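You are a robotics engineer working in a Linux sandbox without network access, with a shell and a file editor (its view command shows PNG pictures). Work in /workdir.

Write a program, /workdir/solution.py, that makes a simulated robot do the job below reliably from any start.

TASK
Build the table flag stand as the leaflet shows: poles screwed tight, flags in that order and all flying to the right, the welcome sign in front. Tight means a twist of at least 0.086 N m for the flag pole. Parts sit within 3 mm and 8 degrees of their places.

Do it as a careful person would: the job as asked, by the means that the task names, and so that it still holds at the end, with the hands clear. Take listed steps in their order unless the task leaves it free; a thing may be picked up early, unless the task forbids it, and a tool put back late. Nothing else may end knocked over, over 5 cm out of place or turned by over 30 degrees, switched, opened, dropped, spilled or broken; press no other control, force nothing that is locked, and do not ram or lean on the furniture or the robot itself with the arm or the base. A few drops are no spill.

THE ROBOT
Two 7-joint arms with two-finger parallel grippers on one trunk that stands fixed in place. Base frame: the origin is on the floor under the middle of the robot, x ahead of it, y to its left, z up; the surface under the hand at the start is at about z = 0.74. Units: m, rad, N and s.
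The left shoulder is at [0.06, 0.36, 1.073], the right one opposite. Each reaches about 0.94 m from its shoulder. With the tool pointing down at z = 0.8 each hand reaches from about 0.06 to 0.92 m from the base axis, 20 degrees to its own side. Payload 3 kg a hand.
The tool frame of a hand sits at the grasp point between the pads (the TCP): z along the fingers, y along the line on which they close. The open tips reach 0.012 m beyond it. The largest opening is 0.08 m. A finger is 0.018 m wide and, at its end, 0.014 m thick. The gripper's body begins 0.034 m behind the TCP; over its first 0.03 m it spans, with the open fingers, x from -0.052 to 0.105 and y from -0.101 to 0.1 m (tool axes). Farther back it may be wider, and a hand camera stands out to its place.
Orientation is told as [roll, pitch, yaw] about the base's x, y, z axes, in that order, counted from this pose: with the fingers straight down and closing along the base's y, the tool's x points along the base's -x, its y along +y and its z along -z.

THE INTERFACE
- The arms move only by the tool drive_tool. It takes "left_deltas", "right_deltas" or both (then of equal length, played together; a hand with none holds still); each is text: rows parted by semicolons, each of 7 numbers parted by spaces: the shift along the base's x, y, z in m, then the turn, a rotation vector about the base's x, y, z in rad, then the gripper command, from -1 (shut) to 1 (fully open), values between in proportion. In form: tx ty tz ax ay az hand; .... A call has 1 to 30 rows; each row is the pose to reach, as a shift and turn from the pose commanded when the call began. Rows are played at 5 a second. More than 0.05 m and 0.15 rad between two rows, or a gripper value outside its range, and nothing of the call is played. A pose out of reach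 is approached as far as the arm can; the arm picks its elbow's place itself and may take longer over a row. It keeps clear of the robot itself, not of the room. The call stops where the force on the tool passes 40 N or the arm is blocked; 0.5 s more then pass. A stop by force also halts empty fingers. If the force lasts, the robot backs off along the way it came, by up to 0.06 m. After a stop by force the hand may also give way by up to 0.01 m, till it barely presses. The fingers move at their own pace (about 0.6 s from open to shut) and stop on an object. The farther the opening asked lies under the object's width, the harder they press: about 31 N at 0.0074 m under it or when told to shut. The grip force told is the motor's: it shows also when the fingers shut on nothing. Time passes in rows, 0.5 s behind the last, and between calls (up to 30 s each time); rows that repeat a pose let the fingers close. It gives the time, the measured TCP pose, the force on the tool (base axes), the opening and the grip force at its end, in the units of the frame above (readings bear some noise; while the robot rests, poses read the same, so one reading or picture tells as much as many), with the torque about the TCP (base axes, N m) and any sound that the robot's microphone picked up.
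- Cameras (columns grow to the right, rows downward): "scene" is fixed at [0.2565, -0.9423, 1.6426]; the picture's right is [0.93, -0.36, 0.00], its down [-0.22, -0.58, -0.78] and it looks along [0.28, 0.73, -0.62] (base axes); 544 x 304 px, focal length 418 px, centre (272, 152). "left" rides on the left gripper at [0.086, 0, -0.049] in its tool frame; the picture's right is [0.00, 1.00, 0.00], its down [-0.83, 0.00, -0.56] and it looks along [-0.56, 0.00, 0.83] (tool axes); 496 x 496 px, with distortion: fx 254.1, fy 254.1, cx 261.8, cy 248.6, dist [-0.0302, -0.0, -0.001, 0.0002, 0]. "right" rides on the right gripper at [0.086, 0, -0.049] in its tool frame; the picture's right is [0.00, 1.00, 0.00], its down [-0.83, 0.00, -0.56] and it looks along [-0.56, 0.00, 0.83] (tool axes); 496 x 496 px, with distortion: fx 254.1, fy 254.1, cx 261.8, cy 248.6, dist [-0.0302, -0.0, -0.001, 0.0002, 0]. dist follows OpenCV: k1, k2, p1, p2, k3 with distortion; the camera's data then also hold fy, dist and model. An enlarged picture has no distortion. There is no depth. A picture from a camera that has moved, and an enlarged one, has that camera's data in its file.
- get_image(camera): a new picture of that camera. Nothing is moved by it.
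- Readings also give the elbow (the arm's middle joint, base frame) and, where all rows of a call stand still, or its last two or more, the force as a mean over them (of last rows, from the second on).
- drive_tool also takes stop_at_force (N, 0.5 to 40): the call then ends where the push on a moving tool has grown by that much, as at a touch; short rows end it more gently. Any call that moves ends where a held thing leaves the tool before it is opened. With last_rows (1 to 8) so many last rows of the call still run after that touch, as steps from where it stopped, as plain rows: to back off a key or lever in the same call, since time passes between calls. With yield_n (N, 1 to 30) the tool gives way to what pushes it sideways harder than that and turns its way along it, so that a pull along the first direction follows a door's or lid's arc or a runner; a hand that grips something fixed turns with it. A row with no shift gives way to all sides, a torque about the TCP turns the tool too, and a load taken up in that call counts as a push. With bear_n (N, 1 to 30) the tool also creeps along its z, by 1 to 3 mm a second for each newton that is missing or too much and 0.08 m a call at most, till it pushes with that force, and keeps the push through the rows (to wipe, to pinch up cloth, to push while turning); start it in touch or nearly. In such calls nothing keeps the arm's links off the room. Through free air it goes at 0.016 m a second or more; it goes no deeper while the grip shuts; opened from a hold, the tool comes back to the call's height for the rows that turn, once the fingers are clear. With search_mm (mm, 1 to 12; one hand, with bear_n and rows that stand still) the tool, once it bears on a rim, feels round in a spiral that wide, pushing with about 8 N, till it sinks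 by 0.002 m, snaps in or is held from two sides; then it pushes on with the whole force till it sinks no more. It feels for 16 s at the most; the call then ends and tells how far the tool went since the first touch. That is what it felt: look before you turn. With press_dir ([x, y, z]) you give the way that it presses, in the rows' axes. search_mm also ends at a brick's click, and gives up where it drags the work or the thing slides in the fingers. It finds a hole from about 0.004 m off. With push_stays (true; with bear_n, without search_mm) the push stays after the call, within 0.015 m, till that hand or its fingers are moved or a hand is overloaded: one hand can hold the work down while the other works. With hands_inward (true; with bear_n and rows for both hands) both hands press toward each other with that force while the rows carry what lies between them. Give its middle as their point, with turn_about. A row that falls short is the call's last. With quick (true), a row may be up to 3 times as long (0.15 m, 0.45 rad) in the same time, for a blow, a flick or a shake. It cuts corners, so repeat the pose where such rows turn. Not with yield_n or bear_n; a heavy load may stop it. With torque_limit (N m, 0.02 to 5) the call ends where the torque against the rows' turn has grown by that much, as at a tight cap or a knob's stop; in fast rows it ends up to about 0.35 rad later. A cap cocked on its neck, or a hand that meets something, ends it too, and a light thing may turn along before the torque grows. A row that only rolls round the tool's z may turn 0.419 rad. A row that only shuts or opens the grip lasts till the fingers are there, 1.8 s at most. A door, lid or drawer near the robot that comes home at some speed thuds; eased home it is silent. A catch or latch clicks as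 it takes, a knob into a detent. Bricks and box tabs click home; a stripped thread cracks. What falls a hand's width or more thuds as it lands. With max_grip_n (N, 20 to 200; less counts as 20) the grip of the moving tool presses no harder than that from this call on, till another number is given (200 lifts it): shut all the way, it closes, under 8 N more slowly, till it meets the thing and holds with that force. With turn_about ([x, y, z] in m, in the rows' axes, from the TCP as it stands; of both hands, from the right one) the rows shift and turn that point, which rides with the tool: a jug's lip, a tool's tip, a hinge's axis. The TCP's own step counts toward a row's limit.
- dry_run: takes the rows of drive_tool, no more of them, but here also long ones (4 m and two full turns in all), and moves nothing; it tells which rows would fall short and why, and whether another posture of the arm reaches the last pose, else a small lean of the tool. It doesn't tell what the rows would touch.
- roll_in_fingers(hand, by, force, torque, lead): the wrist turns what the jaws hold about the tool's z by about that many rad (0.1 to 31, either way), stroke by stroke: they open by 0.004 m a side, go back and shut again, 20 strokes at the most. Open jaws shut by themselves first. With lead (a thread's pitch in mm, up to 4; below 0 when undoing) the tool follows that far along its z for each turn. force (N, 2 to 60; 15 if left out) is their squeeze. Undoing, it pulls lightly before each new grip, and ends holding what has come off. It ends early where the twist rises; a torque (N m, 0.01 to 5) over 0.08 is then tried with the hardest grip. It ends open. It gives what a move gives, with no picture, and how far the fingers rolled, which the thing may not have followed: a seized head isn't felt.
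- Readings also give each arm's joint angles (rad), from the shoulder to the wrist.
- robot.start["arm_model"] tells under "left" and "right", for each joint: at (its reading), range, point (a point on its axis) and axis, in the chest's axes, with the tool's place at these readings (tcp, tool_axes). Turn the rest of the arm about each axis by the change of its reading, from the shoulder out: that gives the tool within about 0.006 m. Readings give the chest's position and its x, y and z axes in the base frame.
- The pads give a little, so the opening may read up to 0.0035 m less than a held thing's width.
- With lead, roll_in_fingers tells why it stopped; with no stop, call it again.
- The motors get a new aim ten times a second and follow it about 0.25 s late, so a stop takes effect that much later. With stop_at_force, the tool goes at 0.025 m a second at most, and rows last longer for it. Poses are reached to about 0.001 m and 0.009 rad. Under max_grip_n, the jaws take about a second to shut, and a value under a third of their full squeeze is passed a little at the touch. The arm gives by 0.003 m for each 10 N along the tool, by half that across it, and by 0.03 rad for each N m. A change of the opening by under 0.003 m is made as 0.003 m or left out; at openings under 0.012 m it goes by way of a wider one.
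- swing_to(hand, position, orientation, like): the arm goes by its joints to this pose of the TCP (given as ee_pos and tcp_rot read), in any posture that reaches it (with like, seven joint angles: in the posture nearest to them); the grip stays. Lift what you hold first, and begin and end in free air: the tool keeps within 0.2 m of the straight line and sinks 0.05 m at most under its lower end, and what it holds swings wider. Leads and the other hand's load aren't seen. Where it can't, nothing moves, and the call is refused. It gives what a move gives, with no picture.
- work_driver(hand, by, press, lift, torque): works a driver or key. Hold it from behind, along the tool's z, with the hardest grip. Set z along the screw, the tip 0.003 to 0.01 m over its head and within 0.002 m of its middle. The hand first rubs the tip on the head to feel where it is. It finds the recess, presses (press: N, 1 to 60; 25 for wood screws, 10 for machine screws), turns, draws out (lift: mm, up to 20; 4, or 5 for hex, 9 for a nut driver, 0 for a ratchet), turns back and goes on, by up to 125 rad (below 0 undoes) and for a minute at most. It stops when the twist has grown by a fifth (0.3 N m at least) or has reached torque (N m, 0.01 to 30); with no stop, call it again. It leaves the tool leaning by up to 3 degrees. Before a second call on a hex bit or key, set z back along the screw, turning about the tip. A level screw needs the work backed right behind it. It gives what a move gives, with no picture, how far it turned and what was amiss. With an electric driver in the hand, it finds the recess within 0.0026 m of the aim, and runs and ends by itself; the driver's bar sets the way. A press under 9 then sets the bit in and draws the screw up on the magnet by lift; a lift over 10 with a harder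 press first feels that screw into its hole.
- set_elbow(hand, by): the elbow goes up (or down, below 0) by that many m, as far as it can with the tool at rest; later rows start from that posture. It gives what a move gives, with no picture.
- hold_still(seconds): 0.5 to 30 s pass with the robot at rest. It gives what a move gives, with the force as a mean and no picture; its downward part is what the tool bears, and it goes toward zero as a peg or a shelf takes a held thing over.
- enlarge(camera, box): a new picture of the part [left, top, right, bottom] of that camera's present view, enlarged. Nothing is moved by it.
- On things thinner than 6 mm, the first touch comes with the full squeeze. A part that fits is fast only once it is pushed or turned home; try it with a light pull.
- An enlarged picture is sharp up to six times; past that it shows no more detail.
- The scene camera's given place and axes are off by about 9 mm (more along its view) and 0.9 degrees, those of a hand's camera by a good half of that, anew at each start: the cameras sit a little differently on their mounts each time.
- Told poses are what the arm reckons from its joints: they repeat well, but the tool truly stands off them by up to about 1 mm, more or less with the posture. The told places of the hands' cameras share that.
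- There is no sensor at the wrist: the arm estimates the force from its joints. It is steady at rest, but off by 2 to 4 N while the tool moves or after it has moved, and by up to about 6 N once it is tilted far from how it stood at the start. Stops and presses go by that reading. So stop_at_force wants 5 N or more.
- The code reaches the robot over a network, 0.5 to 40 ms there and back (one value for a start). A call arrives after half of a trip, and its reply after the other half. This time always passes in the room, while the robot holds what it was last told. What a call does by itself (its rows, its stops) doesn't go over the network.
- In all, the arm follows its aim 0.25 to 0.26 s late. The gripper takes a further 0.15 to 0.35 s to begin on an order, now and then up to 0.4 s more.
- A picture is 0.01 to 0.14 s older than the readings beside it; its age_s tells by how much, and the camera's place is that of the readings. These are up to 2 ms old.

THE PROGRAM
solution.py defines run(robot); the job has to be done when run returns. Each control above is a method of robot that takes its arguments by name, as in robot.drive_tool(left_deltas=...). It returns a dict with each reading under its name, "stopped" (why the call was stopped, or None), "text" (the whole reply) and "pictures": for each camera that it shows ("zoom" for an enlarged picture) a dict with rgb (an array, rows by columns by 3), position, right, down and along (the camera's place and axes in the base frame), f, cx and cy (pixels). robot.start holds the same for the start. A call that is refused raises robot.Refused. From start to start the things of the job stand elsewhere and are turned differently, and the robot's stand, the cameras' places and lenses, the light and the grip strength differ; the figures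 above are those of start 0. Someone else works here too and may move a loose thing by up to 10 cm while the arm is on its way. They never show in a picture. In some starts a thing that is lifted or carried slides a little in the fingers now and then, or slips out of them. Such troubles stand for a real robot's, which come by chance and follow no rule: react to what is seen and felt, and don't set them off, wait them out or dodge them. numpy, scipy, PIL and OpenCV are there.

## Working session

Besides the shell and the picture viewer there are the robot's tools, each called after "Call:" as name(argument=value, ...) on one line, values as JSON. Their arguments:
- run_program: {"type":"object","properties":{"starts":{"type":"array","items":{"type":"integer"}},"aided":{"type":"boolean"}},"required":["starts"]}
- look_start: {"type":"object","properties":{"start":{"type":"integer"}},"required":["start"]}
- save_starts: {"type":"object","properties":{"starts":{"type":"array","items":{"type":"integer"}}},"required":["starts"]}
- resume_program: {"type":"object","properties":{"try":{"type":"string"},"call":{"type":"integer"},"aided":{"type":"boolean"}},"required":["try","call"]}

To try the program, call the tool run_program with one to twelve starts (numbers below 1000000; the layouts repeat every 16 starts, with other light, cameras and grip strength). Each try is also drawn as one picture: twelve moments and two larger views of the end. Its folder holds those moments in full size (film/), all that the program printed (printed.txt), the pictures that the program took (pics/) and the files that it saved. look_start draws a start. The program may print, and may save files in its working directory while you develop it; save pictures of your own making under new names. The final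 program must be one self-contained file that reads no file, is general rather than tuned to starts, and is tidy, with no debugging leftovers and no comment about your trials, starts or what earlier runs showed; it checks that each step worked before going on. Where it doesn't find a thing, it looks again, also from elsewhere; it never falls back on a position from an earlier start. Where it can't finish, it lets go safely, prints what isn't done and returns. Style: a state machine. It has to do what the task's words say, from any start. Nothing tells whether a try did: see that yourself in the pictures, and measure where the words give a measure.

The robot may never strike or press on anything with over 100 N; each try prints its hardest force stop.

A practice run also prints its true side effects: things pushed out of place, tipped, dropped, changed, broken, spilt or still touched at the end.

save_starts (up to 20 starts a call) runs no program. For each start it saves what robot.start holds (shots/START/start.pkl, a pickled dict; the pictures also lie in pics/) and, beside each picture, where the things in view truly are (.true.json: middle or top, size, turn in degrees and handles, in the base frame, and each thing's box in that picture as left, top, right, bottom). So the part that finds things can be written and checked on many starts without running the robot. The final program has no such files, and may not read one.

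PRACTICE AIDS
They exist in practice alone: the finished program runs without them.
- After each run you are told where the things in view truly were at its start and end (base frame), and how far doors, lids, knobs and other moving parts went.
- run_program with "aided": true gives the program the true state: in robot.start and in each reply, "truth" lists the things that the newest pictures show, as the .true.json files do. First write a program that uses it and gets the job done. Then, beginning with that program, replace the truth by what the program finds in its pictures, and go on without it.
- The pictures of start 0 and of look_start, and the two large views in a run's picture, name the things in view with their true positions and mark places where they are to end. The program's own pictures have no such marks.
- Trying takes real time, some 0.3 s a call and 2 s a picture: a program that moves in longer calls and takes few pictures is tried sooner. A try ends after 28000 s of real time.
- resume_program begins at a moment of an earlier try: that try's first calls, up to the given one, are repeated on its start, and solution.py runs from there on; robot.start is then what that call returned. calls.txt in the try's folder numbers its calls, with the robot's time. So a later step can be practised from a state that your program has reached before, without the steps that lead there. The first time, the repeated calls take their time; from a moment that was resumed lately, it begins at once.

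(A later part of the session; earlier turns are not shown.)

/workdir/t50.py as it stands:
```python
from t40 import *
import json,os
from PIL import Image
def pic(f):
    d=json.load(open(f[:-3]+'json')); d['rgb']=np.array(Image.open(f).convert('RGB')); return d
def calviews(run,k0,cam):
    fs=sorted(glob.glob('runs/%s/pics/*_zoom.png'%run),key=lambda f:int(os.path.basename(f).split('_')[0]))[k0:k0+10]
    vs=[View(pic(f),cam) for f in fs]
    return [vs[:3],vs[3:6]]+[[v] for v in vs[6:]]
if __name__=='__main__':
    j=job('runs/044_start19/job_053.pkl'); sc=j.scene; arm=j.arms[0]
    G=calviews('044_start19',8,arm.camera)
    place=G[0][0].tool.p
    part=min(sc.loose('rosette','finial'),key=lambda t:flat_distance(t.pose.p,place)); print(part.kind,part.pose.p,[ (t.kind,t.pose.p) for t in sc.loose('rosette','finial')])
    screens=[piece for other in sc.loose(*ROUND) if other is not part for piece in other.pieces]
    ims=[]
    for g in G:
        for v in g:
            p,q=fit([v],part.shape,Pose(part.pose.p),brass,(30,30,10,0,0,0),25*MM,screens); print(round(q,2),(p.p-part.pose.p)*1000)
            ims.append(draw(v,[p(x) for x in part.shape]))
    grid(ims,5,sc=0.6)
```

Call:
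run_program(starts=[112,113,114,115,116,117,118,119,120,121,122,123])

```text
start 112: the program ran to its end; ended at 1766 s after 759 calls; force stops 0; side effects: none; picture: runs/061_start112/film.png
truly, at the start (base frame, m): weighted flag base middle [0.588, 0.049, 0.764], turned -86.0 degrees; rosette middle [0.802, 0.139, 0.744], turned 99.0 degrees; table flag middle [0.893, -0.121, 0.784], turned -98.0 degrees; ball finial middle [0.62, -0.326, 0.755], turned 144.0 degrees; rosette middle [0.727, 0.231, 0.744], turned -109.0 degrees; table flag middle [0.853, -0.116, 0.784], turned -98.0 degrees; ball finial middle [0.691, 0.069, 0.755], turned 54.0 degrees; rosette middle [0.8, 0.243, 0.744], turned -117.0 degrees; table flag middle [0.814, -0.11, 0.784], turned -98.0 degrees; ball finial middle [0.795, 0.073, 0.755], turned -69.0 degrees; rosette middle [0.778, -0.284, 0.744], turned 23.0 degrees; table flag middle [0.774, -0.105, 0.784], turned -98.0 degrees; ball finial middle [0.704, -0.291, 0.755], turned 58.0 degrees; welcome sign middle [0.729, -0.104, 0.764], turned -98.0 degrees; flag pole middle [0.651, 0.404, 0.839], turned 76.0 degrees; flag pole middle [0.718, 0.386, 0.839], turned 76.0 degrees
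truly, at the end (base frame, m): weighted flag base middle [0.588, 0.051, 0.764], turned -86.0 degrees; rosette middle [0.599, 0.001, 0.774], turned 102.0 degrees; table flag middle [0.588, 0.162, 0.921], turned -87.0 degrees; ball finial middle [0.606, -0.098, 0.967], turned -166.0 degrees; rosette middle [0.593, 0.102, 0.774], turned -125.0 degrees; table flag middle [0.596, 0.062, 0.921], turned -85.0 degrees; ball finial middle [0.587, 0.201, 0.967], turned 17.0 degrees; rosette middle [0.586, 0.201, 0.774], turned -113.0 degrees; table flag middle [0.602, -0.038, 0.921], turned -86.0 degrees; ball finial middle [0.599, 0.001, 0.967], turned -78.0 degrees; rosette middle [0.606, -0.097, 0.774], turned 100.0 degrees; table flag middle [0.608, -0.138, 0.921], turned -85.0 degrees; ball finial middle [0.593, 0.101, 0.967], turned -163.0 degrees; welcome sign middle [0.559, 0.049, 0.778], turned -86.0 degrees; flag pole middle [0.605, -0.098, 0.871], turned 31.0 degrees; flag pole middle [0.587, 0.201, 0.871], turned 45.0 degrees
The flag stand is built.

start 113: the program ran to its end; ended at 1827 s after 771 calls; force stops 0; side effects: none; picture: runs/061_start113/film.png
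truly, at the start (base frame, m): weighted flag base middle [0.615, 0.15, 0.764], turned -90.0 degrees; rosette middle [0.753, 0.022, 0.744], turned 142.0 degrees; table flag middle [0.842, -0.154, 0.784], turned -89.0 degrees; ball finial middle [0.802, 0.086, 0.755], turned 180.0 degrees; rosette middle [0.815, 0.216, 0.744], turned -113.0 degrees; table flag middle [0.802, -0.154, 0.784], turned -89.0 degrees; ball finial middle [0.547, -0.095, 0.755], turned -16.0 degrees; rosette middle [0.747, 0.233, 0.744], turned 34.0 degrees; table flag middle [0.762, -0.155, 0.784], turned -89.0 degrees; ball finial middle [0.498, 0.045, 0.755], turned -53.0 degrees; rosette middle [0.715, 0.095, 0.744], turned -42.0 degrees; table flag middle [0.722, -0.155, 0.784], turned -89.0 degrees; ball finial middle [0.5, -0.074, 0.755], turned -2.0 degrees; welcome sign middle [0.677, -0.161, 0.764], turned -89.0 degrees; flag pole middle [0.739, 0.482, 0.839], turned 89.0 degrees; flag pole middle [0.809, 0.481, 0.839], turned 89.0 degrees
truly, at the end (base frame, m): weighted flag base middle [0.615, 0.15, 0.764], turned -90.0 degrees; rosette middle [0.623, 0.001, 0.774], turned -114.0 degrees; table flag middle [0.623, 0.26, 0.921], turned -91.0 degrees; ball finial middle [0.623, 0.099, 0.967], turned -75.0 degrees; rosette middle [0.623, 0.201, 0.774], turned -128.0 degrees; table flag middle [0.623, 0.16, 0.921], turned -91.0 degrees; ball finial middle [0.624, 0.3, 0.967], turned -77.0 degrees; rosette middle [0.624, 0.3, 0.774], turned 157.0 degrees; table flag middle [0.623, 0.06, 0.921], turned -90.0 degrees; ball finial middle [0.624, 0.2, 0.967], turned -115.0 degrees; rosette middle [0.624, 0.101, 0.774], turned 94.0 degrees; table flag middle [0.623, -0.04, 0.921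], turned -89.0 degrees; ball finial middle [0.623, 0.0, 0.967], turned 88.0 degrees; welcome sign middle [0.585, 0.149, 0.778], turned -90.0 degrees; flag pole middle [0.623, 0.0, 0.871], turned 44.0 degrees; flag pole middle [0.624, 0.3, 0.871], turned 47.0 degrees
FIT: the part has slipped out of the left hand
The flag stand is built.

start 114: the program ran to its end; ended at 1686 s after 732 calls; force stops 0; side effects: none; picture: runs/061_start114/film.png
truly, at the start (base frame, m): weighted flag base middle [0.565, 0.05, 0.764], turned -90.0 degrees; rosette middle [0.789, -0.08, 0.744], turned 72.0 degrees; table flag middle [0.676, -0.258, 0.784], turned -94.0 degrees; ball finial middle [0.648, -0.007, 0.755], turned 20.0 degrees; rosette middle [0.441, 0.037, 0.744], turned -108.0 degrees; table flag middle [0.636, -0.255, 0.784], turned -94.0 degrees; ball finial middle [0.756, 0.088, 0.755], turned 100.0 degrees; rosette middle [0.721, 0.025, 0.744], turned -145.0 degrees; table flag middle [0.596, -0.253, 0.784], turned -94.0 degrees; ball finial middle [0.444, -0.081, 0.755], turned 151.0 degrees; rosette middle [0.647, 0.135, 0.744], turned 76.0 degrees; table flag middle [0.556, -0.25, 0.784], turned -94.0 degrees; ball finial middle [0.745, -0.381, 0.755], turned -72.0 degrees; welcome sign middle [0.511, -0.252, 0.764], turned -94.0 degrees; flag pole middle [0.576, 0.372, 0.839], turned 95.0 degrees; flag pole middle [0.646, 0.378, 0.839], turned 95.0 degrees
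truly, at the end (base frame, m): weighted flag base middle [0.565, 0.05, 0.764], turned -90.0 degrees; rosette middle [0.573, -0.099, 0.774], turned 21.0 degrees; table flag middle [0.573, 0.161, 0.921], turned -89.0 degrees; ball finial middle [0.573, 0.2, 0.967], turned -42.0 degrees; rosette middle [0.573, 0.1, 0.774], turned -172.0 degrees; table flag middle [0.573, 0.061, 0.921], turned -90.0 degrees; ball finial middle [0.573, 0.101, 0.967], turned 97.0 degrees; rosette middle [0.573, 0.0, 0.774], turned -55.0 degrees; table flag middle [0.573, -0.039, 0.921], turned -90.0 degrees; ball finial middle [0.573, 0.0, 0.967], turned 76.0 degrees; rosette middle [0.573, 0.2, 0.774], turned 31.0 degrees; table flag middle [0.573, -0.139, 0.921], turned -90.0 degrees; ball finial middle [0.573, -0.1, 0.967], turned -13.0 degrees; welcome sign middle [0.535, 0.049, 0.778], turned -90.0 degrees; flag pole middle [0.573, -0.1, 0.871], turned 31.0 degrees; flag pole middle [0.573, 0.0, 0.871], turned 121.0 degrees
TAKE: a rosette is not where it was expected
The flag stand is built.

start 115: the program ran to its end; ended at 2796 s after 1470 calls; force stops 0; side effects: none; picture: runs/061_start115/film.png
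truly, at the start (base frame, m): weighted flag base middle [0.565, 0.05, 0.764], turned -90.0 degrees; rosette middle [0.479, -0.007, 0.744], turned -11.0 degrees; table flag middle [0.825, -0.207, 0.784], turned -92.0 degrees; ball finial middle [0.491, -0.393, 0.755], turned -67.0 degrees; rosette middle [0.456, 0.049, 0.744], turned -82.0 degrees; table flag middle [0.785, -0.206, 0.784], turned -92.0 degrees; ball finial middle [0.69, -0.054, 0.755], turned -81.0 degrees; rosette middle [0.719, 0.189, 0.744], turned 124.0 degrees; table flag middle [0.745, -0.204, 0.784], turned -92.0 degrees; ball finial middle [0.789, -0.348, 0.755], turned 88.0 degrees; rosette middle [0.736, -0.018, 0.744], turned -161.0 degrees; table flag middle [0.705, -0.203, 0.784], turned -92.0 degrees; ball finial middle [0.603, -0.361, 0.755], turned 157.0 degrees; welcome sign middle [0.66, -0.206, 0.764], turned -92.0 degrees; flag pole middle [0.729, 0.387, 0.839], turned 62.0 degrees; flag pole middle [0.791, 0.354, 0.839], turned 62.0 degrees
truly, at the end (base frame, m): weighted flag base middle [0.564, 0.05, 0.764], turned -90.0 degrees; rosette middle [0.572, 0.001, 0.774], turned 34.0 degrees; table flag middle [0.708, 0.124, 0.743], turned -93.0 degrees; ball finial middle [0.491, -0.393, 0.755], turned -67.0 degrees; rosette middle [0.572, 0.101, 0.774], turned -128.0 degrees; table flag middle [0.571, 0.061, 0.921], turned -90.0 degrees; ball finial middle [0.441, 0.0, 0.755], turned -51.0 degrees; rosette middle [0.572, 0.2, 0.774], turned 171.0 degrees; table flag middle [0.572, -0.039, 0.921], turned -90.0 degrees; ball finial middle [0.789, -0.348, 0.755], turned 88.0 degrees; rosette middle [0.571, -0.1, 0.774], turned -116.0 degrees; table flag middle [0.572, -0.139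, 0.921], turned -89.0 degrees; ball finial middle [0.603, -0.361, 0.755], turned 157.0 degrees; welcome sign middle [0.66, -0.206, 0.764], turned -92.0 degrees; flag pole middle [0.572, -0.1, 0.871], turned -92.0 degrees; flag pole middle [0.572, 0.2, 0.871], turned 15.0 degrees
FIT: the part has slipped out of the left hand
FIT: the pole could not be spun (the grip shut on nothing)
MEND: a pole is not where it was expected
MEND: a pole is not where it was expected
FIT: the part has slipped out of the right hand
CHOOSE: no flag can be brought to its post
CHOOSE: no flag can be brought to its post
CHOOSE: no flag can be brought to its post
CHOOSE: no flag can be brought to its post
CHOOSE: no flag can be brought to its post
CHOOSE: no flag can be brought to its post
CHOOSE: no flag can be brought to its post
CHOOSE: no flag can be brought to its post
CHOOSE: no flag can be brought to its post
CHOOSE: no flag can be brought to its post
CHOOSE: no flag can be brought to its post
CHOOSE: no flag can be brought to its post
Not done: flag (1), finial (4), sign (1)

start 116: the program ran to its end; ended at 1790 s after 719 calls; force stops 0; side effects: none; picture: runs/061_start116/film.png
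truly, at the start (base frame, m): weighted flag base middle [0.508, 0.063, 0.764], turned -94.0 degrees; rosette middle [0.769, 0.059, 0.744], turned 90.0 degrees; table flag middle [0.82, -0.077, 0.784], turned -94.0 degrees; ball finial middle [0.637, -0.22, 0.755], turned -29.0 degrees; rosette middle [0.64, 0.571, 0.744], turned -47.0 degrees; table flag middle [0.78, -0.075, 0.784], turned -94.0 degrees; ball finial middle [0.582, -0.192, 0.755], turned 134.0 degrees; rosette middle [0.534, 0.409, 0.744], turned 35.0 degrees; table flag middle [0.74, -0.072, 0.784], turned -94.0 degrees; ball finial middle [0.731, -0.234, 0.755], turned 157.0 degrees; rosette middle [0.386, 0.277, 0.744], turned 59.0 degrees; table flag middle [0.7, -0.07, 0.784], turned -94.0 degrees; ball finial middle [0.451, -0.266, 0.755], turned 25.0 degrees; welcome sign middle [0.655, -0.072, 0.764], turned -94.0 degrees; flag pole middle [0.659, 0.457, 0.839], turned 98.0 degrees; flag pole middle [0.729, 0.466, 0.839], turned 98.0 degrees
truly, at the end (base frame, m): weighted flag base middle [0.507, 0.063, 0.764], turned -94.0 degrees; rosette middle [0.504, -0.086, 0.774], turned 116.0 degrees; table flag middle [0.523, 0.173, 0.921], turned -93.0 degrees; ball finial middle [0.519, 0.112, 0.967], turned -108.0 degrees; rosette middle [0.525, 0.213, 0.774], turned -88.0 degrees; table flag middle [0.515, 0.073, 0.921], turned -95.0 degrees; ball finial middle [0.526, 0.212, 0.967], turned 41.0 degrees; rosette middle [0.518, 0.113, 0.774], turned 2.0 degrees; table flag middle [0.509, -0.027, 0.921], turned -93.0 degrees; rosette middle [0.511, 0.013, 0.774], turned 115.0 degrees; table flag middle [0.501, -0.126, 0.921], turned -95.0 degrees; welcome sign middle [0.476, 0.066,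 0.778], turned -94.0 degrees; flag pole middle [0.504, -0.087, 0.871], turned 16.0 degrees; flag pole middle [0.511, 0.013, 0.871], turned 121.0 degrees; flag pole middle [0.518, 0.113, 0.871], turned 30.0 degrees; flag pole middle [0.525, 0.212, 0.871], turned 58.0 degrees
The flag stand is built.

start 117: the program ran to its end; ended at 1730 s after 768 calls; force stops 0; side effects: none; picture: runs/061_start117/film.png
truly, at the start (base frame, m): weighted flag base middle [0.529, 0.207, 0.764], turned -99.0 degrees; rosette middle [0.651, 0.321, 0.744], turned 83.0 degrees; table flag middle [0.815, 0.03, 0.784], turned -81.0 degrees; ball finial middle [0.518, -0.094, 0.755], turned 101.0 degrees; rosette middle [0.755, 0.259, 0.744], turned 58.0 degrees; table flag middle [0.775, 0.024, 0.784], turned -81.0 degrees; ball finial middle [0.686, 0.149, 0.755], turned 94.0 degrees; rosette middle [0.756, 0.173, 0.744], turned 23.0 degrees; table flag middle [0.736, 0.019, 0.784], turned -81.0 degrees; ball finial middle [0.506, -0.045, 0.755], turned 150.0 degrees; rosette middle [0.816, -0.134, 0.744], turned 175.0 degrees; table flag middle [0.696, 0.013, 0.784], turned -81.0 degrees; ball finial middle [0.736, -0.141, 0.755], turned 37.0 degrees; welcome sign middle [0.653, 0.001, 0.764], turned -81.0 degrees; flag pole middle [0.643, 0.546, 0.839], turned 81.0 degrees; flag pole middle [0.712, 0.534, 0.839], turned 81.0 degrees
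truly, at the end (base frame, m): weighted flag base middle [0.528, 0.209, 0.764], turned -99.0 degrees; rosette middle [0.528, 0.159, 0.774], turned 74.0 degrees; table flag middle [0.555, 0.316, 0.921], turned -98.0 degrees; ball finial middle [0.561, 0.355, 0.967], turned 134.0 degrees; rosette middle [0.512, 0.06, 0.774], turned 78.0 degrees; table flag middle [0.538, 0.218, 0.922], turned -99.0 degrees; ball finial middle [0.529, 0.158, 0.967], turned 84.0 degrees; rosette middle [0.56, 0.357, 0.774], turned -47.0 degrees; table flag middle [0.522, 0.119, 0.921], turned -99.0 degrees; ball finial middle [0.545, 0.257, 0.967], turned 111.0 degrees; rosette middle [0.544, 0.257, 0.774], turned -59.0 degrees; table flag middle [0.506, 0.02, 0.921], turned -99.0 degrees; ball finial middle [0.512, 0.06, 0.967], turned 10.0 degrees; welcome sign middle [0.499, 0.213, 0.778], turned -99.0 degrees; flag pole middle [0.512, 0.06, 0.871], turned 39.0 degrees; flag pole middle [0.56, 0.356, 0.871], turned 22.0 degrees
TAKE: the fingers missed the rosette
The flag stand is built.

start 118: the program ran to its end; ended at 2062 s after 912 calls; force stops 0; side effects: none; picture: runs/061_start118/film.png
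truly, at the start (base frame, m): weighted flag base middle [0.615, 0.2, 0.764], turned -90.0 degrees; rosette middle [0.463, 0.219, 0.744], turned 61.0 degrees; table flag middle [0.86, -0.064, 0.784], turned -90.0 degrees; ball finial middle [0.442, 0.088, 0.755], turned 139.0 degrees; rosette middle [0.79, 0.227, 0.744], turned 175.0 degrees; table flag middle [0.82, -0.064, 0.784], turned -90.0 degrees; ball finial middle [0.397, -0.081, 0.755], turned 82.0 degrees; rosette middle [0.829, 0.37, 0.744], turned -90.0 degrees; table flag middle [0.78, -0.064, 0.784], turned -90.0 degrees; ball finial middle [0.697, -0.232, 0.755], turned -3.0 degrees; rosette middle [0.713, 0.257, 0.744], turned -68.0 degrees; table flag middle [0.74, -0.064, 0.784], turned -90.0 degrees; ball finial middle [0.559, -0.052, 0.755], turned -135.0 degrees; welcome sign middle [0.695, -0.07, 0.764], turned -90.0 degrees; flag pole middle [0.53, 0.584, 0.839], turned 80.0 degrees; flag pole middle [0.599, 0.572, 0.839], turned 80.0 degrees
truly, at the end (base frame, m): weighted flag base middle [0.613, 0.201, 0.764], turned -89.0 degrees; rosette middle [0.622, 0.051, 0.774], turned 136.0 degrees; table flag middle [0.62, 0.311, 0.921], turned -90.0 degrees; ball finial middle [0.62, 0.351, 0.967], turned 108.0 degrees; rosette middle [0.622, 0.151, 0.774], turned 127.0 degrees; table flag middle [0.62, 0.211, 0.921], turned -91.0 degrees; ball finial middle [0.622, 0.151, 0.967], turned -155.0 degrees; rosette middle [0.621, 0.351, 0.774], turned -106.0 degrees; table flag middle [0.622, 0.111, 0.921], turned -89.0 degrees; ball finial middle [0.623, 0.051, 0.967], turned -2.0 degrees; rosette middle [0.621, 0.251, 0.774], turned 52.0 degrees; table flag middle [0.622, 0.011, 0.921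], turned -91.0 degrees; ball finial middle [0.621, 0.25, 0.967], turned 0.0 degrees; welcome sign middle [0.584, 0.201, 0.778], turned -89.0 degrees; flag pole middle [0.623, 0.051, 0.871], turned 44.0 degrees; flag pole middle [0.62, 0.351, 0.871], turned 29.0 degrees
TAKE: a rosette is not where it was expected
FIT: the part has slipped out of the left hand
The flag stand is built.

start 119: the program ran to its end; ended at 1656 s after 685 calls; force stops 0; side effects: none; picture: runs/061_start119/film.png
truly, at the start (base frame, m): weighted flag base middle [0.623, 0.214, 0.764], turned -89.0 degrees; rosette middle [0.572, 0.587, 0.744], turned -50.0 degrees; table flag middle [0.858, -0.062, 0.784], turned -88.0 degrees; ball finial middle [0.565, -0.147, 0.755], turned -61.0 degrees; rosette middle [0.718, 0.198, 0.744], turned -115.0 degrees; table flag middle [0.818, -0.064, 0.784], turned -88.0 degrees; ball finial middle [0.543, 0.006, 0.755], turned 44.0 degrees; rosette middle [0.813, 0.128, 0.744], turned 60.0 degrees; table flag middle [0.778, -0.065, 0.784], turned -88.0 degrees; ball finial middle [0.638, -0.05, 0.755], turned 146.0 degrees; rosette middle [0.494, 0.375, 0.744], turned 93.0 degrees; table flag middle [0.738, -0.067, 0.784], turned -88.0 degrees; ball finial middle [0.777, -0.205, 0.755], turned -171.0 degrees; welcome sign middle [0.693, -0.074, 0.764], turned -88.0 degrees; flag pole middle [0.655, 0.525, 0.839], turned 90.0 degrees; flag pole middle [0.725, 0.525, 0.839], turned 90.0 degrees
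truly, at the end (base frame, m): weighted flag base middle [0.622, 0.216, 0.764], turned -89.0 degrees; rosette middle [0.627, 0.366, 0.774], turned -95.0 degrees; table flag middle [0.628, 0.327, 0.921], turned -88.0 degrees; ball finial middle [0.632, 0.166, 0.967], turned -14.0 degrees; rosette middle [0.631, 0.167, 0.774], turned 24.0 degrees; table flag middle [0.63, 0.227, 0.921], turned -89.0 degrees; ball finial middle [0.628, 0.366, 0.967], turned -1.0 degrees; rosette middle [0.634, 0.067, 0.774], turned 31.0 degrees; table flag middle [0.632, 0.127, 0.921], turned -89.0 degrees; ball finial middle [0.629, 0.266, 0.967], turned -108.0 degrees; rosette middle [0.629, 0.267, 0.774], turned 63.0 degrees; table flag middle [0.634, 0.027, 0.921], turned -89.0 degrees; ball finial middle [0.634, 0.067, 0.967], turned -168.0 degrees; welcome sign middle [0.592, 0.215, 0.778], turned -89.0 degrees; flag pole middle [0.634, 0.066, 0.871], turned 49.0 degrees; flag pole middle [0.627, 0.366, 0.871], turned 51.0 degrees
The flag stand is built.

start 120: the program ran to its end; ended at 1830 s after 745 calls; force stops 0; side effects: none; picture: runs/061_start120/film.png
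truly, at the start (base frame, m): weighted flag base middle [0.565, 0.1, 0.764], turned -90.0 degrees; rosette middle [0.699, 0.16, 0.744], turned -140.0 degrees; table flag middle [0.821, -0.168, 0.784], turned -92.0 degrees; ball finial middle [0.361, 0.008, 0.755], turned -153.0 degrees; rosette middle [0.476, -0.011, 0.744], turned -75.0 degrees; table flag middle [0.781, -0.167, 0.784], turned -92.0 degrees; ball finial middle [0.709, 0.071, 0.755], turned 173.0 degrees; rosette middle [0.756, -0.002, 0.744], turned -84.0 degrees; table flag middle [0.741, -0.165, 0.784], turned -92.0 degrees; ball finial middle [0.475, -0.06, 0.755], turned 43.0 degrees; rosette middle [0.68, -0.047, 0.744], turned -122.0 degrees; table flag middle [0.701, -0.164, 0.784], turned -92.0 degrees; ball finial middle [0.629, -0.272, 0.755], turned -147.0 degrees; welcome sign middle [0.656, -0.168, 0.764], turned -92.0 degrees; flag pole middle [0.562, 0.473, 0.839], turned 50.0 degrees; flag pole middle [0.616, 0.429, 0.839], turned 50.0 degrees
truly, at the end (base frame, m): weighted flag base middle [0.565, 0.1, 0.764], turned -90.0 degrees; rosette middle [0.573, 0.25, 0.774], turned -173.0 degrees; table flag middle [0.573, 0.211, 0.921], turned -89.0 degrees; ball finial middle [0.573, 0.05, 0.967], turned -123.0 degrees; rosette middle [0.573, 0.05, 0.774], turned -106.0 degrees; table flag middle [0.573, 0.111, 0.921], turned -90.0 degrees; ball finial middle [0.573, 0.15, 0.967], turned -98.0 degrees; rosette middle [0.573, 0.15, 0.774], turned -24.0 degrees; table flag middle [0.572, 0.011, 0.921], turned -90.0 degrees; ball finial middle [0.573, 0.25, 0.967], turned 13.0 degrees; rosette middle [0.573, -0.05, 0.774], turned -129.0 degrees; table flag middle [0.573, -0.089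, 0.921], turned -90.0 degrees; ball finial middle [0.573, -0.049, 0.967], turned -115.0 degrees; welcome sign middle [0.535, 0.1, 0.778], turned -90.0 degrees; flag pole middle [0.573, 0.05, 0.871], turned 33.0 degrees; flag pole middle [0.572, 0.15, 0.871], turned -43.0 degrees
TAKE: a finial is not where it was expected
The flag stand is built.

start 121: the program ran to its end; ended at 1690 s after 727 calls; force stops 0; side effects: none; picture: runs/061_start121/film.png
truly, at the start (base frame, m): weighted flag base middle [0.648, 0.109, 0.764], turned -85.0 degrees; rosette middle [0.79, 0.37, 0.744], turned -143.0 degrees; table flag middle [0.8, -0.179, 0.784], turned -89.0 degrees; ball finial middle [0.673, -0.291, 0.755], turned 56.0 degrees; rosette middle [0.485, 0.034, 0.744], turned -149.0 degrees; table flag middle [0.76, -0.18, 0.784], turned -89.0 degrees; ball finial middle [0.742, -0.061, 0.755], turned -174.0 degrees; rosette middle [0.789, 0.203, 0.744], turned 160.0 degrees; table flag middle [0.72, -0.18, 0.784], turned -89.0 degrees; ball finial middle [0.464, -0.144, 0.755], turned 98.0 degrees; rosette middle [0.798, -0.002, 0.744], turned -10.0 degrees; table flag middle [0.68, -0.181, 0.784], turned -89.0 degrees; ball finial middle [0.604, -0.288, 0.755], turned -162.0 degrees; welcome sign middle [0.635, -0.187, 0.764], turned -89.0 degrees; flag pole middle [0.622, 0.424, 0.839], turned 92.0 degrees; flag pole middle [0.692, 0.426, 0.839], turned 92.0 degrees
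truly, at the end (base frame, m): weighted flag base middle [0.647, 0.109, 0.764], turned -85.0 degrees; rosette middle [0.641, 0.258, 0.774], turned -48.0 degrees; table flag middle [0.646, 0.22, 0.921], turned -82.0 degrees; ball finial middle [0.669, -0.04, 0.967], turned 60.0 degrees; rosette middle [0.67, -0.04, 0.774], turned -169.0 degrees; table flag middle [0.654, 0.12, 0.921], turned -84.0 degrees; ball finial middle [0.642, 0.258, 0.967], turned -166.0 degrees; rosette middle [0.659, 0.059, 0.774], turned -106.0 degrees; table flag middle [0.664, 0.02, 0.921], turned -84.0 degrees; ball finial middle [0.65, 0.159, 0.967], turned 116.0 degrees; rosette middle [0.65, 0.159, 0.774], turned -78.0 degrees; table flag middle [0.673, -0.079, 0.921], turned -84.0 degrees; ball finial middle [0.66, 0.06, 0.967], turned 158.0 degrees; welcome sign middle [0.617, 0.105, 0.778], turned -85.0 degrees; flag pole middle [0.669, -0.04, 0.871], turned 39.0 degrees; flag pole middle [0.641, 0.259, 0.871], turned 63.0 degrees
The flag stand is built.

start 122: the program ran to its end; ended at 1768 s after 782 calls; force stops 0; side effects: none; picture: runs/061_start122/film.png
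truly, at the start (base frame, m): weighted flag base middle [0.423, -0.127, 0.764], turned 101.0 degrees; rosette middle [0.825, 0.021, 0.744], turned 102.0 degrees; table flag middle [0.812, -0.25, 0.784], turned -92.0 degrees; ball finial middle [0.623, -0.383, 0.755], turned -107.0 degrees; rosette middle [0.731, 0.425, 0.744], turned -57.0 degrees; table flag middle [0.772, -0.248, 0.784], turned -92.0 degrees; ball finial middle [0.898, -0.117, 0.755], turned 120.0 degrees; rosette middle [0.589, 0.215, 0.744], turned 47.0 degrees; table flag middle [0.732, -0.246, 0.784], turned -92.0 degrees; ball finial middle [0.669, -0.407, 0.755], turned 31.0 degrees; rosette middle [0.717, -0.028, 0.744], turned -71.0 degrees; table flag middle [0.692, -0.245, 0.784], turned -92.0 degrees; ball finial middle [0.527, -0.504, 0.755], turned -1.0 degrees; welcome sign middle [0.647, -0.248, 0.764], turned -92.0 degrees; flag pole middle [0.738, 0.272, 0.839], turned 81.0 degrees; flag pole middle [0.807, 0.261, 0.839], turned 81.0 degrees
truly, at the end (base frame, m): weighted flag base middle [0.423, -0.127, 0.764], turned 101.0 degrees; rosette middle [0.444, -0.275, 0.774], turned -57.0 degrees; table flag middle [0.436, -0.237, 0.921], turned 101.0 degrees; ball finial middle [0.425, -0.177, 0.967], turned -67.0 degrees; rosette middle [0.406, -0.079, 0.774], turned -137.0 degrees; table flag middle [0.417, -0.139, 0.921], turned 101.0 degrees; ball finial middle [0.444, -0.275, 0.967], turned 11.0 degrees; rosette middle [0.425, -0.177, 0.774], turned -46.0 degrees; table flag middle [0.397, -0.04, 0.921], turned 101.0 degrees; ball finial middle [0.405, -0.079, 0.967], turned 163.0 degrees; rosette middle [0.386, 0.019, 0.774], turned -76.0 degrees; table flag middle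 [0.378, 0.058, 0.921], turned 102.0 degrees; ball finial middle [0.386, 0.019, 0.967], turned 159.0 degrees; welcome sign middle [0.452, -0.121, 0.778], turned 101.0 degrees; flag pole middle [0.386, 0.019, 0.871], turned 28.0 degrees; flag pole middle [0.444, -0.275, 0.871], turned -15.0 degrees
TAKE: a rosette is not where it was expected
The flag stand is built.

start 123: the program ran to its end; ended at 1591 s after 672 calls; force stops 0; side effects: none; picture: runs/061_start123/film.png
truly, at the start (base frame, m): weighted flag base middle [0.56, 0.064, 0.764], turned -89.0 degrees; rosette middle [0.731, 0.229, 0.744], turned 168.0 degrees; table flag middle [0.822, -0.231, 0.784], turned -89.0 degrees; ball finial middle [0.636, -0.424, 0.755], turned 104.0 degrees; rosette middle [0.846, -0.048, 0.744], turned -87.0 degrees; table flag middle [0.782, -0.232, 0.784], turned -89.0 degrees; ball finial middle [0.522, -0.202, 0.755], turned -57.0 degrees; rosette middle [0.664, 0.102, 0.744], turned 152.0 degrees; table flag middle [0.742, -0.232, 0.784], turned -89.0 degrees; ball finial middle [0.475, -0.016, 0.755], turned 73.0 degrees; rosette middle [0.453, 0.089, 0.744], turned 103.0 degrees; table flag middle [0.702, -0.233, 0.784], turned -89.0 degrees; ball finial middle [0.644, -0.038, 0.755], turned -89.0 degrees; welcome sign middle [0.657, -0.239, 0.764], turned -89.0 degrees; flag pole middle [0.623, 0.392, 0.839], turned 84.0 degrees; flag pole middle [0.693, 0.385, 0.839], turned 84.0 degrees
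truly, at the end (base frame, m): weighted flag base middle [0.56, 0.064, 0.764], turned -90.0 degrees; rosette middle [0.568, 0.114, 0.774], turned 157.0 degrees; table flag middle [0.568, 0.174, 0.921], turned -89.0 degrees; rosette middle [0.566, 0.213, 0.774], turned 173.0 degrees; table flag middle [0.569, 0.075, 0.921], turned -88.0 degrees; ball finial middle [0.568, 0.114, 0.967], turned -162.0 degrees; rosette middle [0.568, 0.014, 0.774], turned -81.0 degrees; table flag middle [0.568, -0.026, 0.921], turned -90.0 degrees; ball finial middle [0.567, 0.214, 0.967], turned 43.0 degrees; rosette middle [0.568, -0.085, 0.774], turned 9.0 degrees; ball finial middle [0.568, 0.014, 0.967], turned 2.0 degrees; welcome sign middle [0.53, 0.063, 0.778], turned -90.0 degrees; flag pole middle [0.569, -0.086, 0.871], turned 20.0 degrees; flag pole middle [0.567, 0.214, 0.871], turned 51.0 degrees; flag pole middle [0.568, 0.014, 0.871], turned -41.0 degrees; flag pole middle [0.567, 0.114, 0.871], turned 55.0 degrees
The flag stand is built.
```

```bash
cd /workdir && cmp solution.py sol_061.py && wc -l solution.py && python -c "import ast;ast.parse(open('solution.py').read());print('ok')" && grep -nE "open\(|imread|imwrite|pickle|truth" solution.py | head; cat t89.py; sed -n 1,60p t86.py; ls runs | grep 061; for s in 116 123; do ls runs/061_start$s/pics | tail -8; done
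```

```text
2795 solution.py
ok
from t86 import *
def three(a):
    if isinstance(a,str):
        out,seat,tr,sc=undump(pickle.load(open(a,'rb'))); n,t,v=a[14:-4],tr[0]*np.sign(tr[2]),out['edge']
    else: n,t,v,seat=plain(*a); seat=seat@pivot.inverse(); t=99
    w=Worker(R); o=[]
    class A: look=staticmethod(lambda p,m: v)
    for e in (-1.5,0,1.5):
        w.scene.seat=lambda k,p: seat@Pose([0,e*MM,0])
        try: h,l=w.check_sign(A,Thing('sign',seat)); o.append('%5.1f h%4.1f'%(math.degrees(l+e/31),h*1000))
        except Trouble: o.append('trouble')
    return t,n,' | '.join(o)
if __name__=='__main__':
    A=[('060_start108',806,0.491,0.196,67),('060_start109',728,0.619,0.259,-93),('060_start110',730,0.516,0.093,-21),('060_start111',706,0.564,-0.049,-90)]
    with Pool(2) as P:
        for x in sorted(P.map(three,A+sorted(glob.glob('runs/059*/tilt_*.pkl')))): print(*x)
from t50 import *
from multiprocessing import Pool
pivot=Pose(SLOT_DEPTH/2*UP)
def est(v,seat,reach):
    F=[fit([v],SIGN_IN_SLOT,seat.nudged([0,0,0,l,0,0])@pivot.inverse(),steel,(2,2,3,100,20,10),reach*MM,[],pivot) for l in (0,.17,-.17)]
    p,q=max(F,key=lambda x:x[1]); return math.degrees(math.asin(p.R[:,2]@seat.R[:,1]))-1.6,q,seat.inverse()((p@pivot).p)*1000
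def plain(run,f,x,y,yaw):
    base=Pose([x,y,BASE_TOP],yawed(math.radians(yaw))); v=View(pic('runs/%s/pics/%s_zoom.png'%(run,f)),Camera(),0.014); d=[]
    for k in (1,2):
        g=base@Pose(STUD_PLACES[k]); p,q=fit([v],ROSETTE,g,brass,(8,8,0.1,0,0,0),14*MM,[g.raised(0.009)(z) for z in POLE]); d.append(p.p-g.p)
    return run,None,v,(base@Pose(SLOT_PLACE-SLOT_DEPTH/2*UP)).shifted(np.mean(d,0))
def one(a):
    if isinstance(a,str):
        out,seat,tr,sc=undump(pickle.load(open(a,'rb'))); n,t,v,seat=a[14:-4],tr[0]*np.sign(tr[2]),out['edge'],seat@pivot
    else: n,t,v,seat=plain(*a)
    return '%s %s '%(n,t)+' | '.join(' '.join('%5.1f'%est(v,seat@Pose([0,e*MM,0]),r)[0] for e in (-2,0,2)) for r in (6,3.5))
if __name__=='__main__':
    A=[('060_start108',806,0.491,0.196,67),('060_start109',728,0.619,0.259,-93),('060_start110',730,0.516,0.093,-21),('060_start111',706,0.564,-0.049,-90)]
    with Pool(2) as P: print('\n'.join(P.map(one,A+sorted(glob.glob('runs/059*/tilt_*.pkl'))[::2])))
061_start112
061_start113
061_start114
061_start115
061_start116
061_start117
061_start118
061_start119
061_start120
061_start121
061_start122
061_start123
766_zoom.json
766_zoom.png
768_zoom.json
768_zoom.png
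774_zoom.json
774_zoom.png
776_zoom.json
776_zoom.png
717_zoom.json
717_zoom.png
719_zoom.json
719_zoom.png
725_zoom.json
725_zoom.png
727_zoom.json
727_zoom.png
```

```bash
cd /workdir && cat t85.py; cat mont.py; for s in 112 113 114 115 116 117 118 119 120 121 122 123; do echo == $s; tail -5 runs/061_start$s/printed.txt; ls runs/061_start$s; done
```

```text
# lean of the sign, measured from the zoom pictures of plain runs; usage: run:x,y,yaw of the base
from t50 import *
import sys
outs=[]
for a in sys.argv[1:]:
    run,b=a.split(':'); x,y,yaw=map(float,b.split(',')); run='runs/'+run
    seat=Pose([x,y,BASE_TOP],yawed(math.radians(yaw)))@Pose(SLOT_PLACE-SLOT_DEPTH/2*UP); pivot=Pose(SLOT_DEPTH/2*UP)
    fs=sorted(glob.glob(run+'/pics/*_zoom.png'),key=lambda f:int(os.path.basename(f).split('_')[0]))[-30:]
    for f in fs:
        c=seat.inverse()(np.array(json.load(open(f[:-3]+'json'))['position']))
        if np.abs(np.abs(c)-(0.086,0.065,0.324)).max()>0.008: continue
        v=View(pic(f),Camera(),0.014)
        p,q=max((fit([v],SIGN_IN_SLOT,seat.nudged([0,0,0,l,0,0])@pivot.inverse(),steel,(8,8,3,100,20,20),14*MM,[],pivot) for l in (0,.17,-.17)),key=lambda x:x[1])
        lean=math.degrees(math.asin(p.R[:,2]@seat.R[:,1]))-1.6; print(f,'lean %.1f q%.2f'%(lean,q))
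        im=v.rgb[...,::-1].copy(); P,_=outline(v,[p(x) for x in SIGN_IN_SLOT],v.cover([]),7.0)
        for u in v.project(P): cv2.circle(im,tuple(np.round(u).astype(int)),1,(255,0,255),-1)
        cv2.putText(im,'%s %.1f'%(run[-3:],lean),(5,22),0,0.8,(255,255,255),2); outs.append('pics/lean_%d.jpg'%len(outs)); cv2.imwrite(outs[-1],im)
os.system('python mont.py pics/m1.png 4 0.7 0 '+' '.join(outs))
import sys
from PIL import Image
# mont.py out cols scale rot files...
out,cols,sc,rot=sys.argv[1],int(sys.argv[2]),float(sys.argv[3]),int(sys.argv[4])
ims=[Image.open(f).convert('RGB') for f in sys.argv[5:]]
ims=[i.rotate(rot,expand=True).resize((int((i.width if rot%180==0 else i.height)*sc),int((i.height if rot%180==0 else i.width)*sc)),Image.LANCZOS) for i in ims]
w=max(i.width for i in ims);h=max(i.height for i in ims)
W=Image.new('RGB',(w*cols,h*((len(ims)+cols-1)//cols)))
for k,i in enumerate(ims): W.paste(i,(w*(k%cols),h*(k//cols)))
W.save(out)
== 112
The flag stand is built.
calls.txt
film
film.png
pics
printed.txt
solution.py
== 113
FIT: the part has slipped out of the left hand
The flag stand is built.
calls.txt
film
film.png
pics
printed.txt
solution.py
== 114
TAKE: a rosette is not where it was expected
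The flag stand is built.
calls.txt
film
film.png
pics
printed.txt
solution.py
== 115
CHOOSE: no flag can be brought to its post
CHOOSE: no flag can be brought to its post
CHOOSE: no flag can be brought to its post
CHOOSE: no flag can be brought to its post
Not done: flag (1), finial (4), sign (1)
calls.txt
film
film.png
pics
printed.txt
solution.py
== 116
The flag stand is built.
calls.txt
film
film.png
pics
printed.txt
solution.py
== 117
TAKE: the fingers missed the rosette
The flag stand is built.
calls.txt
film
film.png
pics
printed.txt
solution.py
== 118
TAKE: a rosette is not where it was expected
FIT: the part has slipped out of the left hand
The flag stand is built.
calls.txt
film
film.png
pics
printed.txt
solution.py
== 119
The flag stand is built.
calls.txt
film
film.png
pics
printed.txt
solution.py
== 120
TAKE: a finial is not where it was expected
The flag stand is built.
calls.txt
film
film.png
pics
printed.txt
solution.py
== 121
The flag stand is built.
calls.txt
film
film.png
pics
printed.txt
solution.py
== 122
TAKE: a rosette is not where it was expected
The flag stand is built.
calls.txt
film
film.png
pics
printed.txt
solution.py
== 123
The flag stand is built.
calls.txt
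film
film.png
pics
printed.txt
solution.py
```

```bash
cd /workdir && grep -n "open(" solution.py | head -3; F=""; for s in 112 113 114 116 117 118 119 120 121 122 123; do F="$F $(ls runs/061_start$s/pics/*_zoom.png | sort -t/ -k4 -n | tail -1)"; done; echo $F; python mont.py pics/m2.png 4 0.75 0 $F; ls runs/061_start116/film; for s in 112 113 114 116 117 118 119 120 121 122 123; do echo $s $(ls runs/061_start$s/pics/ | grep zoom.png | sort -n | tail -8); done; tail -22 runs/061_start116/calls.txt | cut -c1-160
```

```text
runs/061_start112/pics/815_zoom.png runs/061_start113/pics/827_zoom.png runs/061_start114/pics/789_zoom.png runs/061_start116/pics/776_zoom.png runs/061_start117/pics/825_zoom.png runs/061_start118/pics/970_zoom.png runs/061_start119/pics/739_zoom.png runs/061_start120/pics/798_zoom.png runs/061_start121/pics/782_zoom.png runs/061_start122/pics/839_zoom.png runs/061_start123/pics/727_zoom.png
00_0s.png
01_42s.png
02_96s.png
03_151s.png
04_217s.png
05_306s.png
06_517s.png
07_811s.png
08_1076s.png
09_1277s.png
10_1574s.png
11_1790s.png
112 792_zoom.png 794_zoom.png 796_zoom.png 798_zoom.png 804_zoom.png 807_zoom.png 813_zoom.png 815_zoom.png
113 809_zoom.png 811_zoom.png 817_zoom.png 819_zoom.png 821_zoom.png 823_zoom.png 825_zoom.png 827_zoom.png
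114 766_zoom.png 768_zoom.png 770_zoom.png 772_zoom.png 778_zoom.png 781_zoom.png 787_zoom.png 789_zoom.png
116 754_zoom.png 756_zoom.png 762_zoom.png 764_zoom.png 766_zoom.png 768_zoom.png 774_zoom.png 776_zoom.png
117 807_zoom.png 809_zoom.png 811_zoom.png 813_zoom.png 819_zoom.png 821_zoom.png 823_zoom.png 825_zoom.png
118 952_zoom.png 954_zoom.png 956_zoom.png 958_zoom.png 964_zoom.png 966_zoom.png 968_zoom.png 970_zoom.png
119 725_zoom.png 727_zoom.png 729_zoom.png 731_zoom.png 733_zoom.png 735_zoom.png 737_zoom.png 739_zoom.png
120 775_zoom.png 777_zoom.png 784_zoom.png 786_zoom.png 788_zoom.png 790_zoom.png 796_zoom.png 798_zoom.png
121 764_zoom.png 766_zoom.png 772_zoom.png 774_zoom.png 776_zoom.png 778_zoom.png 780_zoom.png 782_zoom.png
122 816_zoom.png 818_zoom.png 820_zoom.png 822_zoom.png 829_zoom.png 831_zoom.png 837_zoom.png 839_zoom.png
123 704_zoom.png 706_zoom.png 712_zoom.png 714_zoom.png 717_zoom.png 719_zoom.png 725_zoom.png 727_zoom.png
698 1754.2 s drive_tool
699 1757.5 s swing_to
700 1758.8 s drive_tool
701 1761.7 s swing_to
702 1763.5 s drive_tool
703 1763.5 s enlarge
704 1766.3 s drive_tool
705 1766.3 s enlarge
706 1769.6 s drive_tool
707 1769.6 s enlarge
708 1772.6 s drive_tool
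709 1772.6 s enlarge
710 1774.1 s drive_tool
711 1777.5 s swing_to
712 1778.4 s drive_tool
713 1780.7 s swing_to
714 1782.4 s drive_tool
715 1782.4 s enlarge
716 1785.4 s drive_tool
717 1785.4 s enlarge
718 1786.8 s drive_tool
719 1790.2 s swing_to
```

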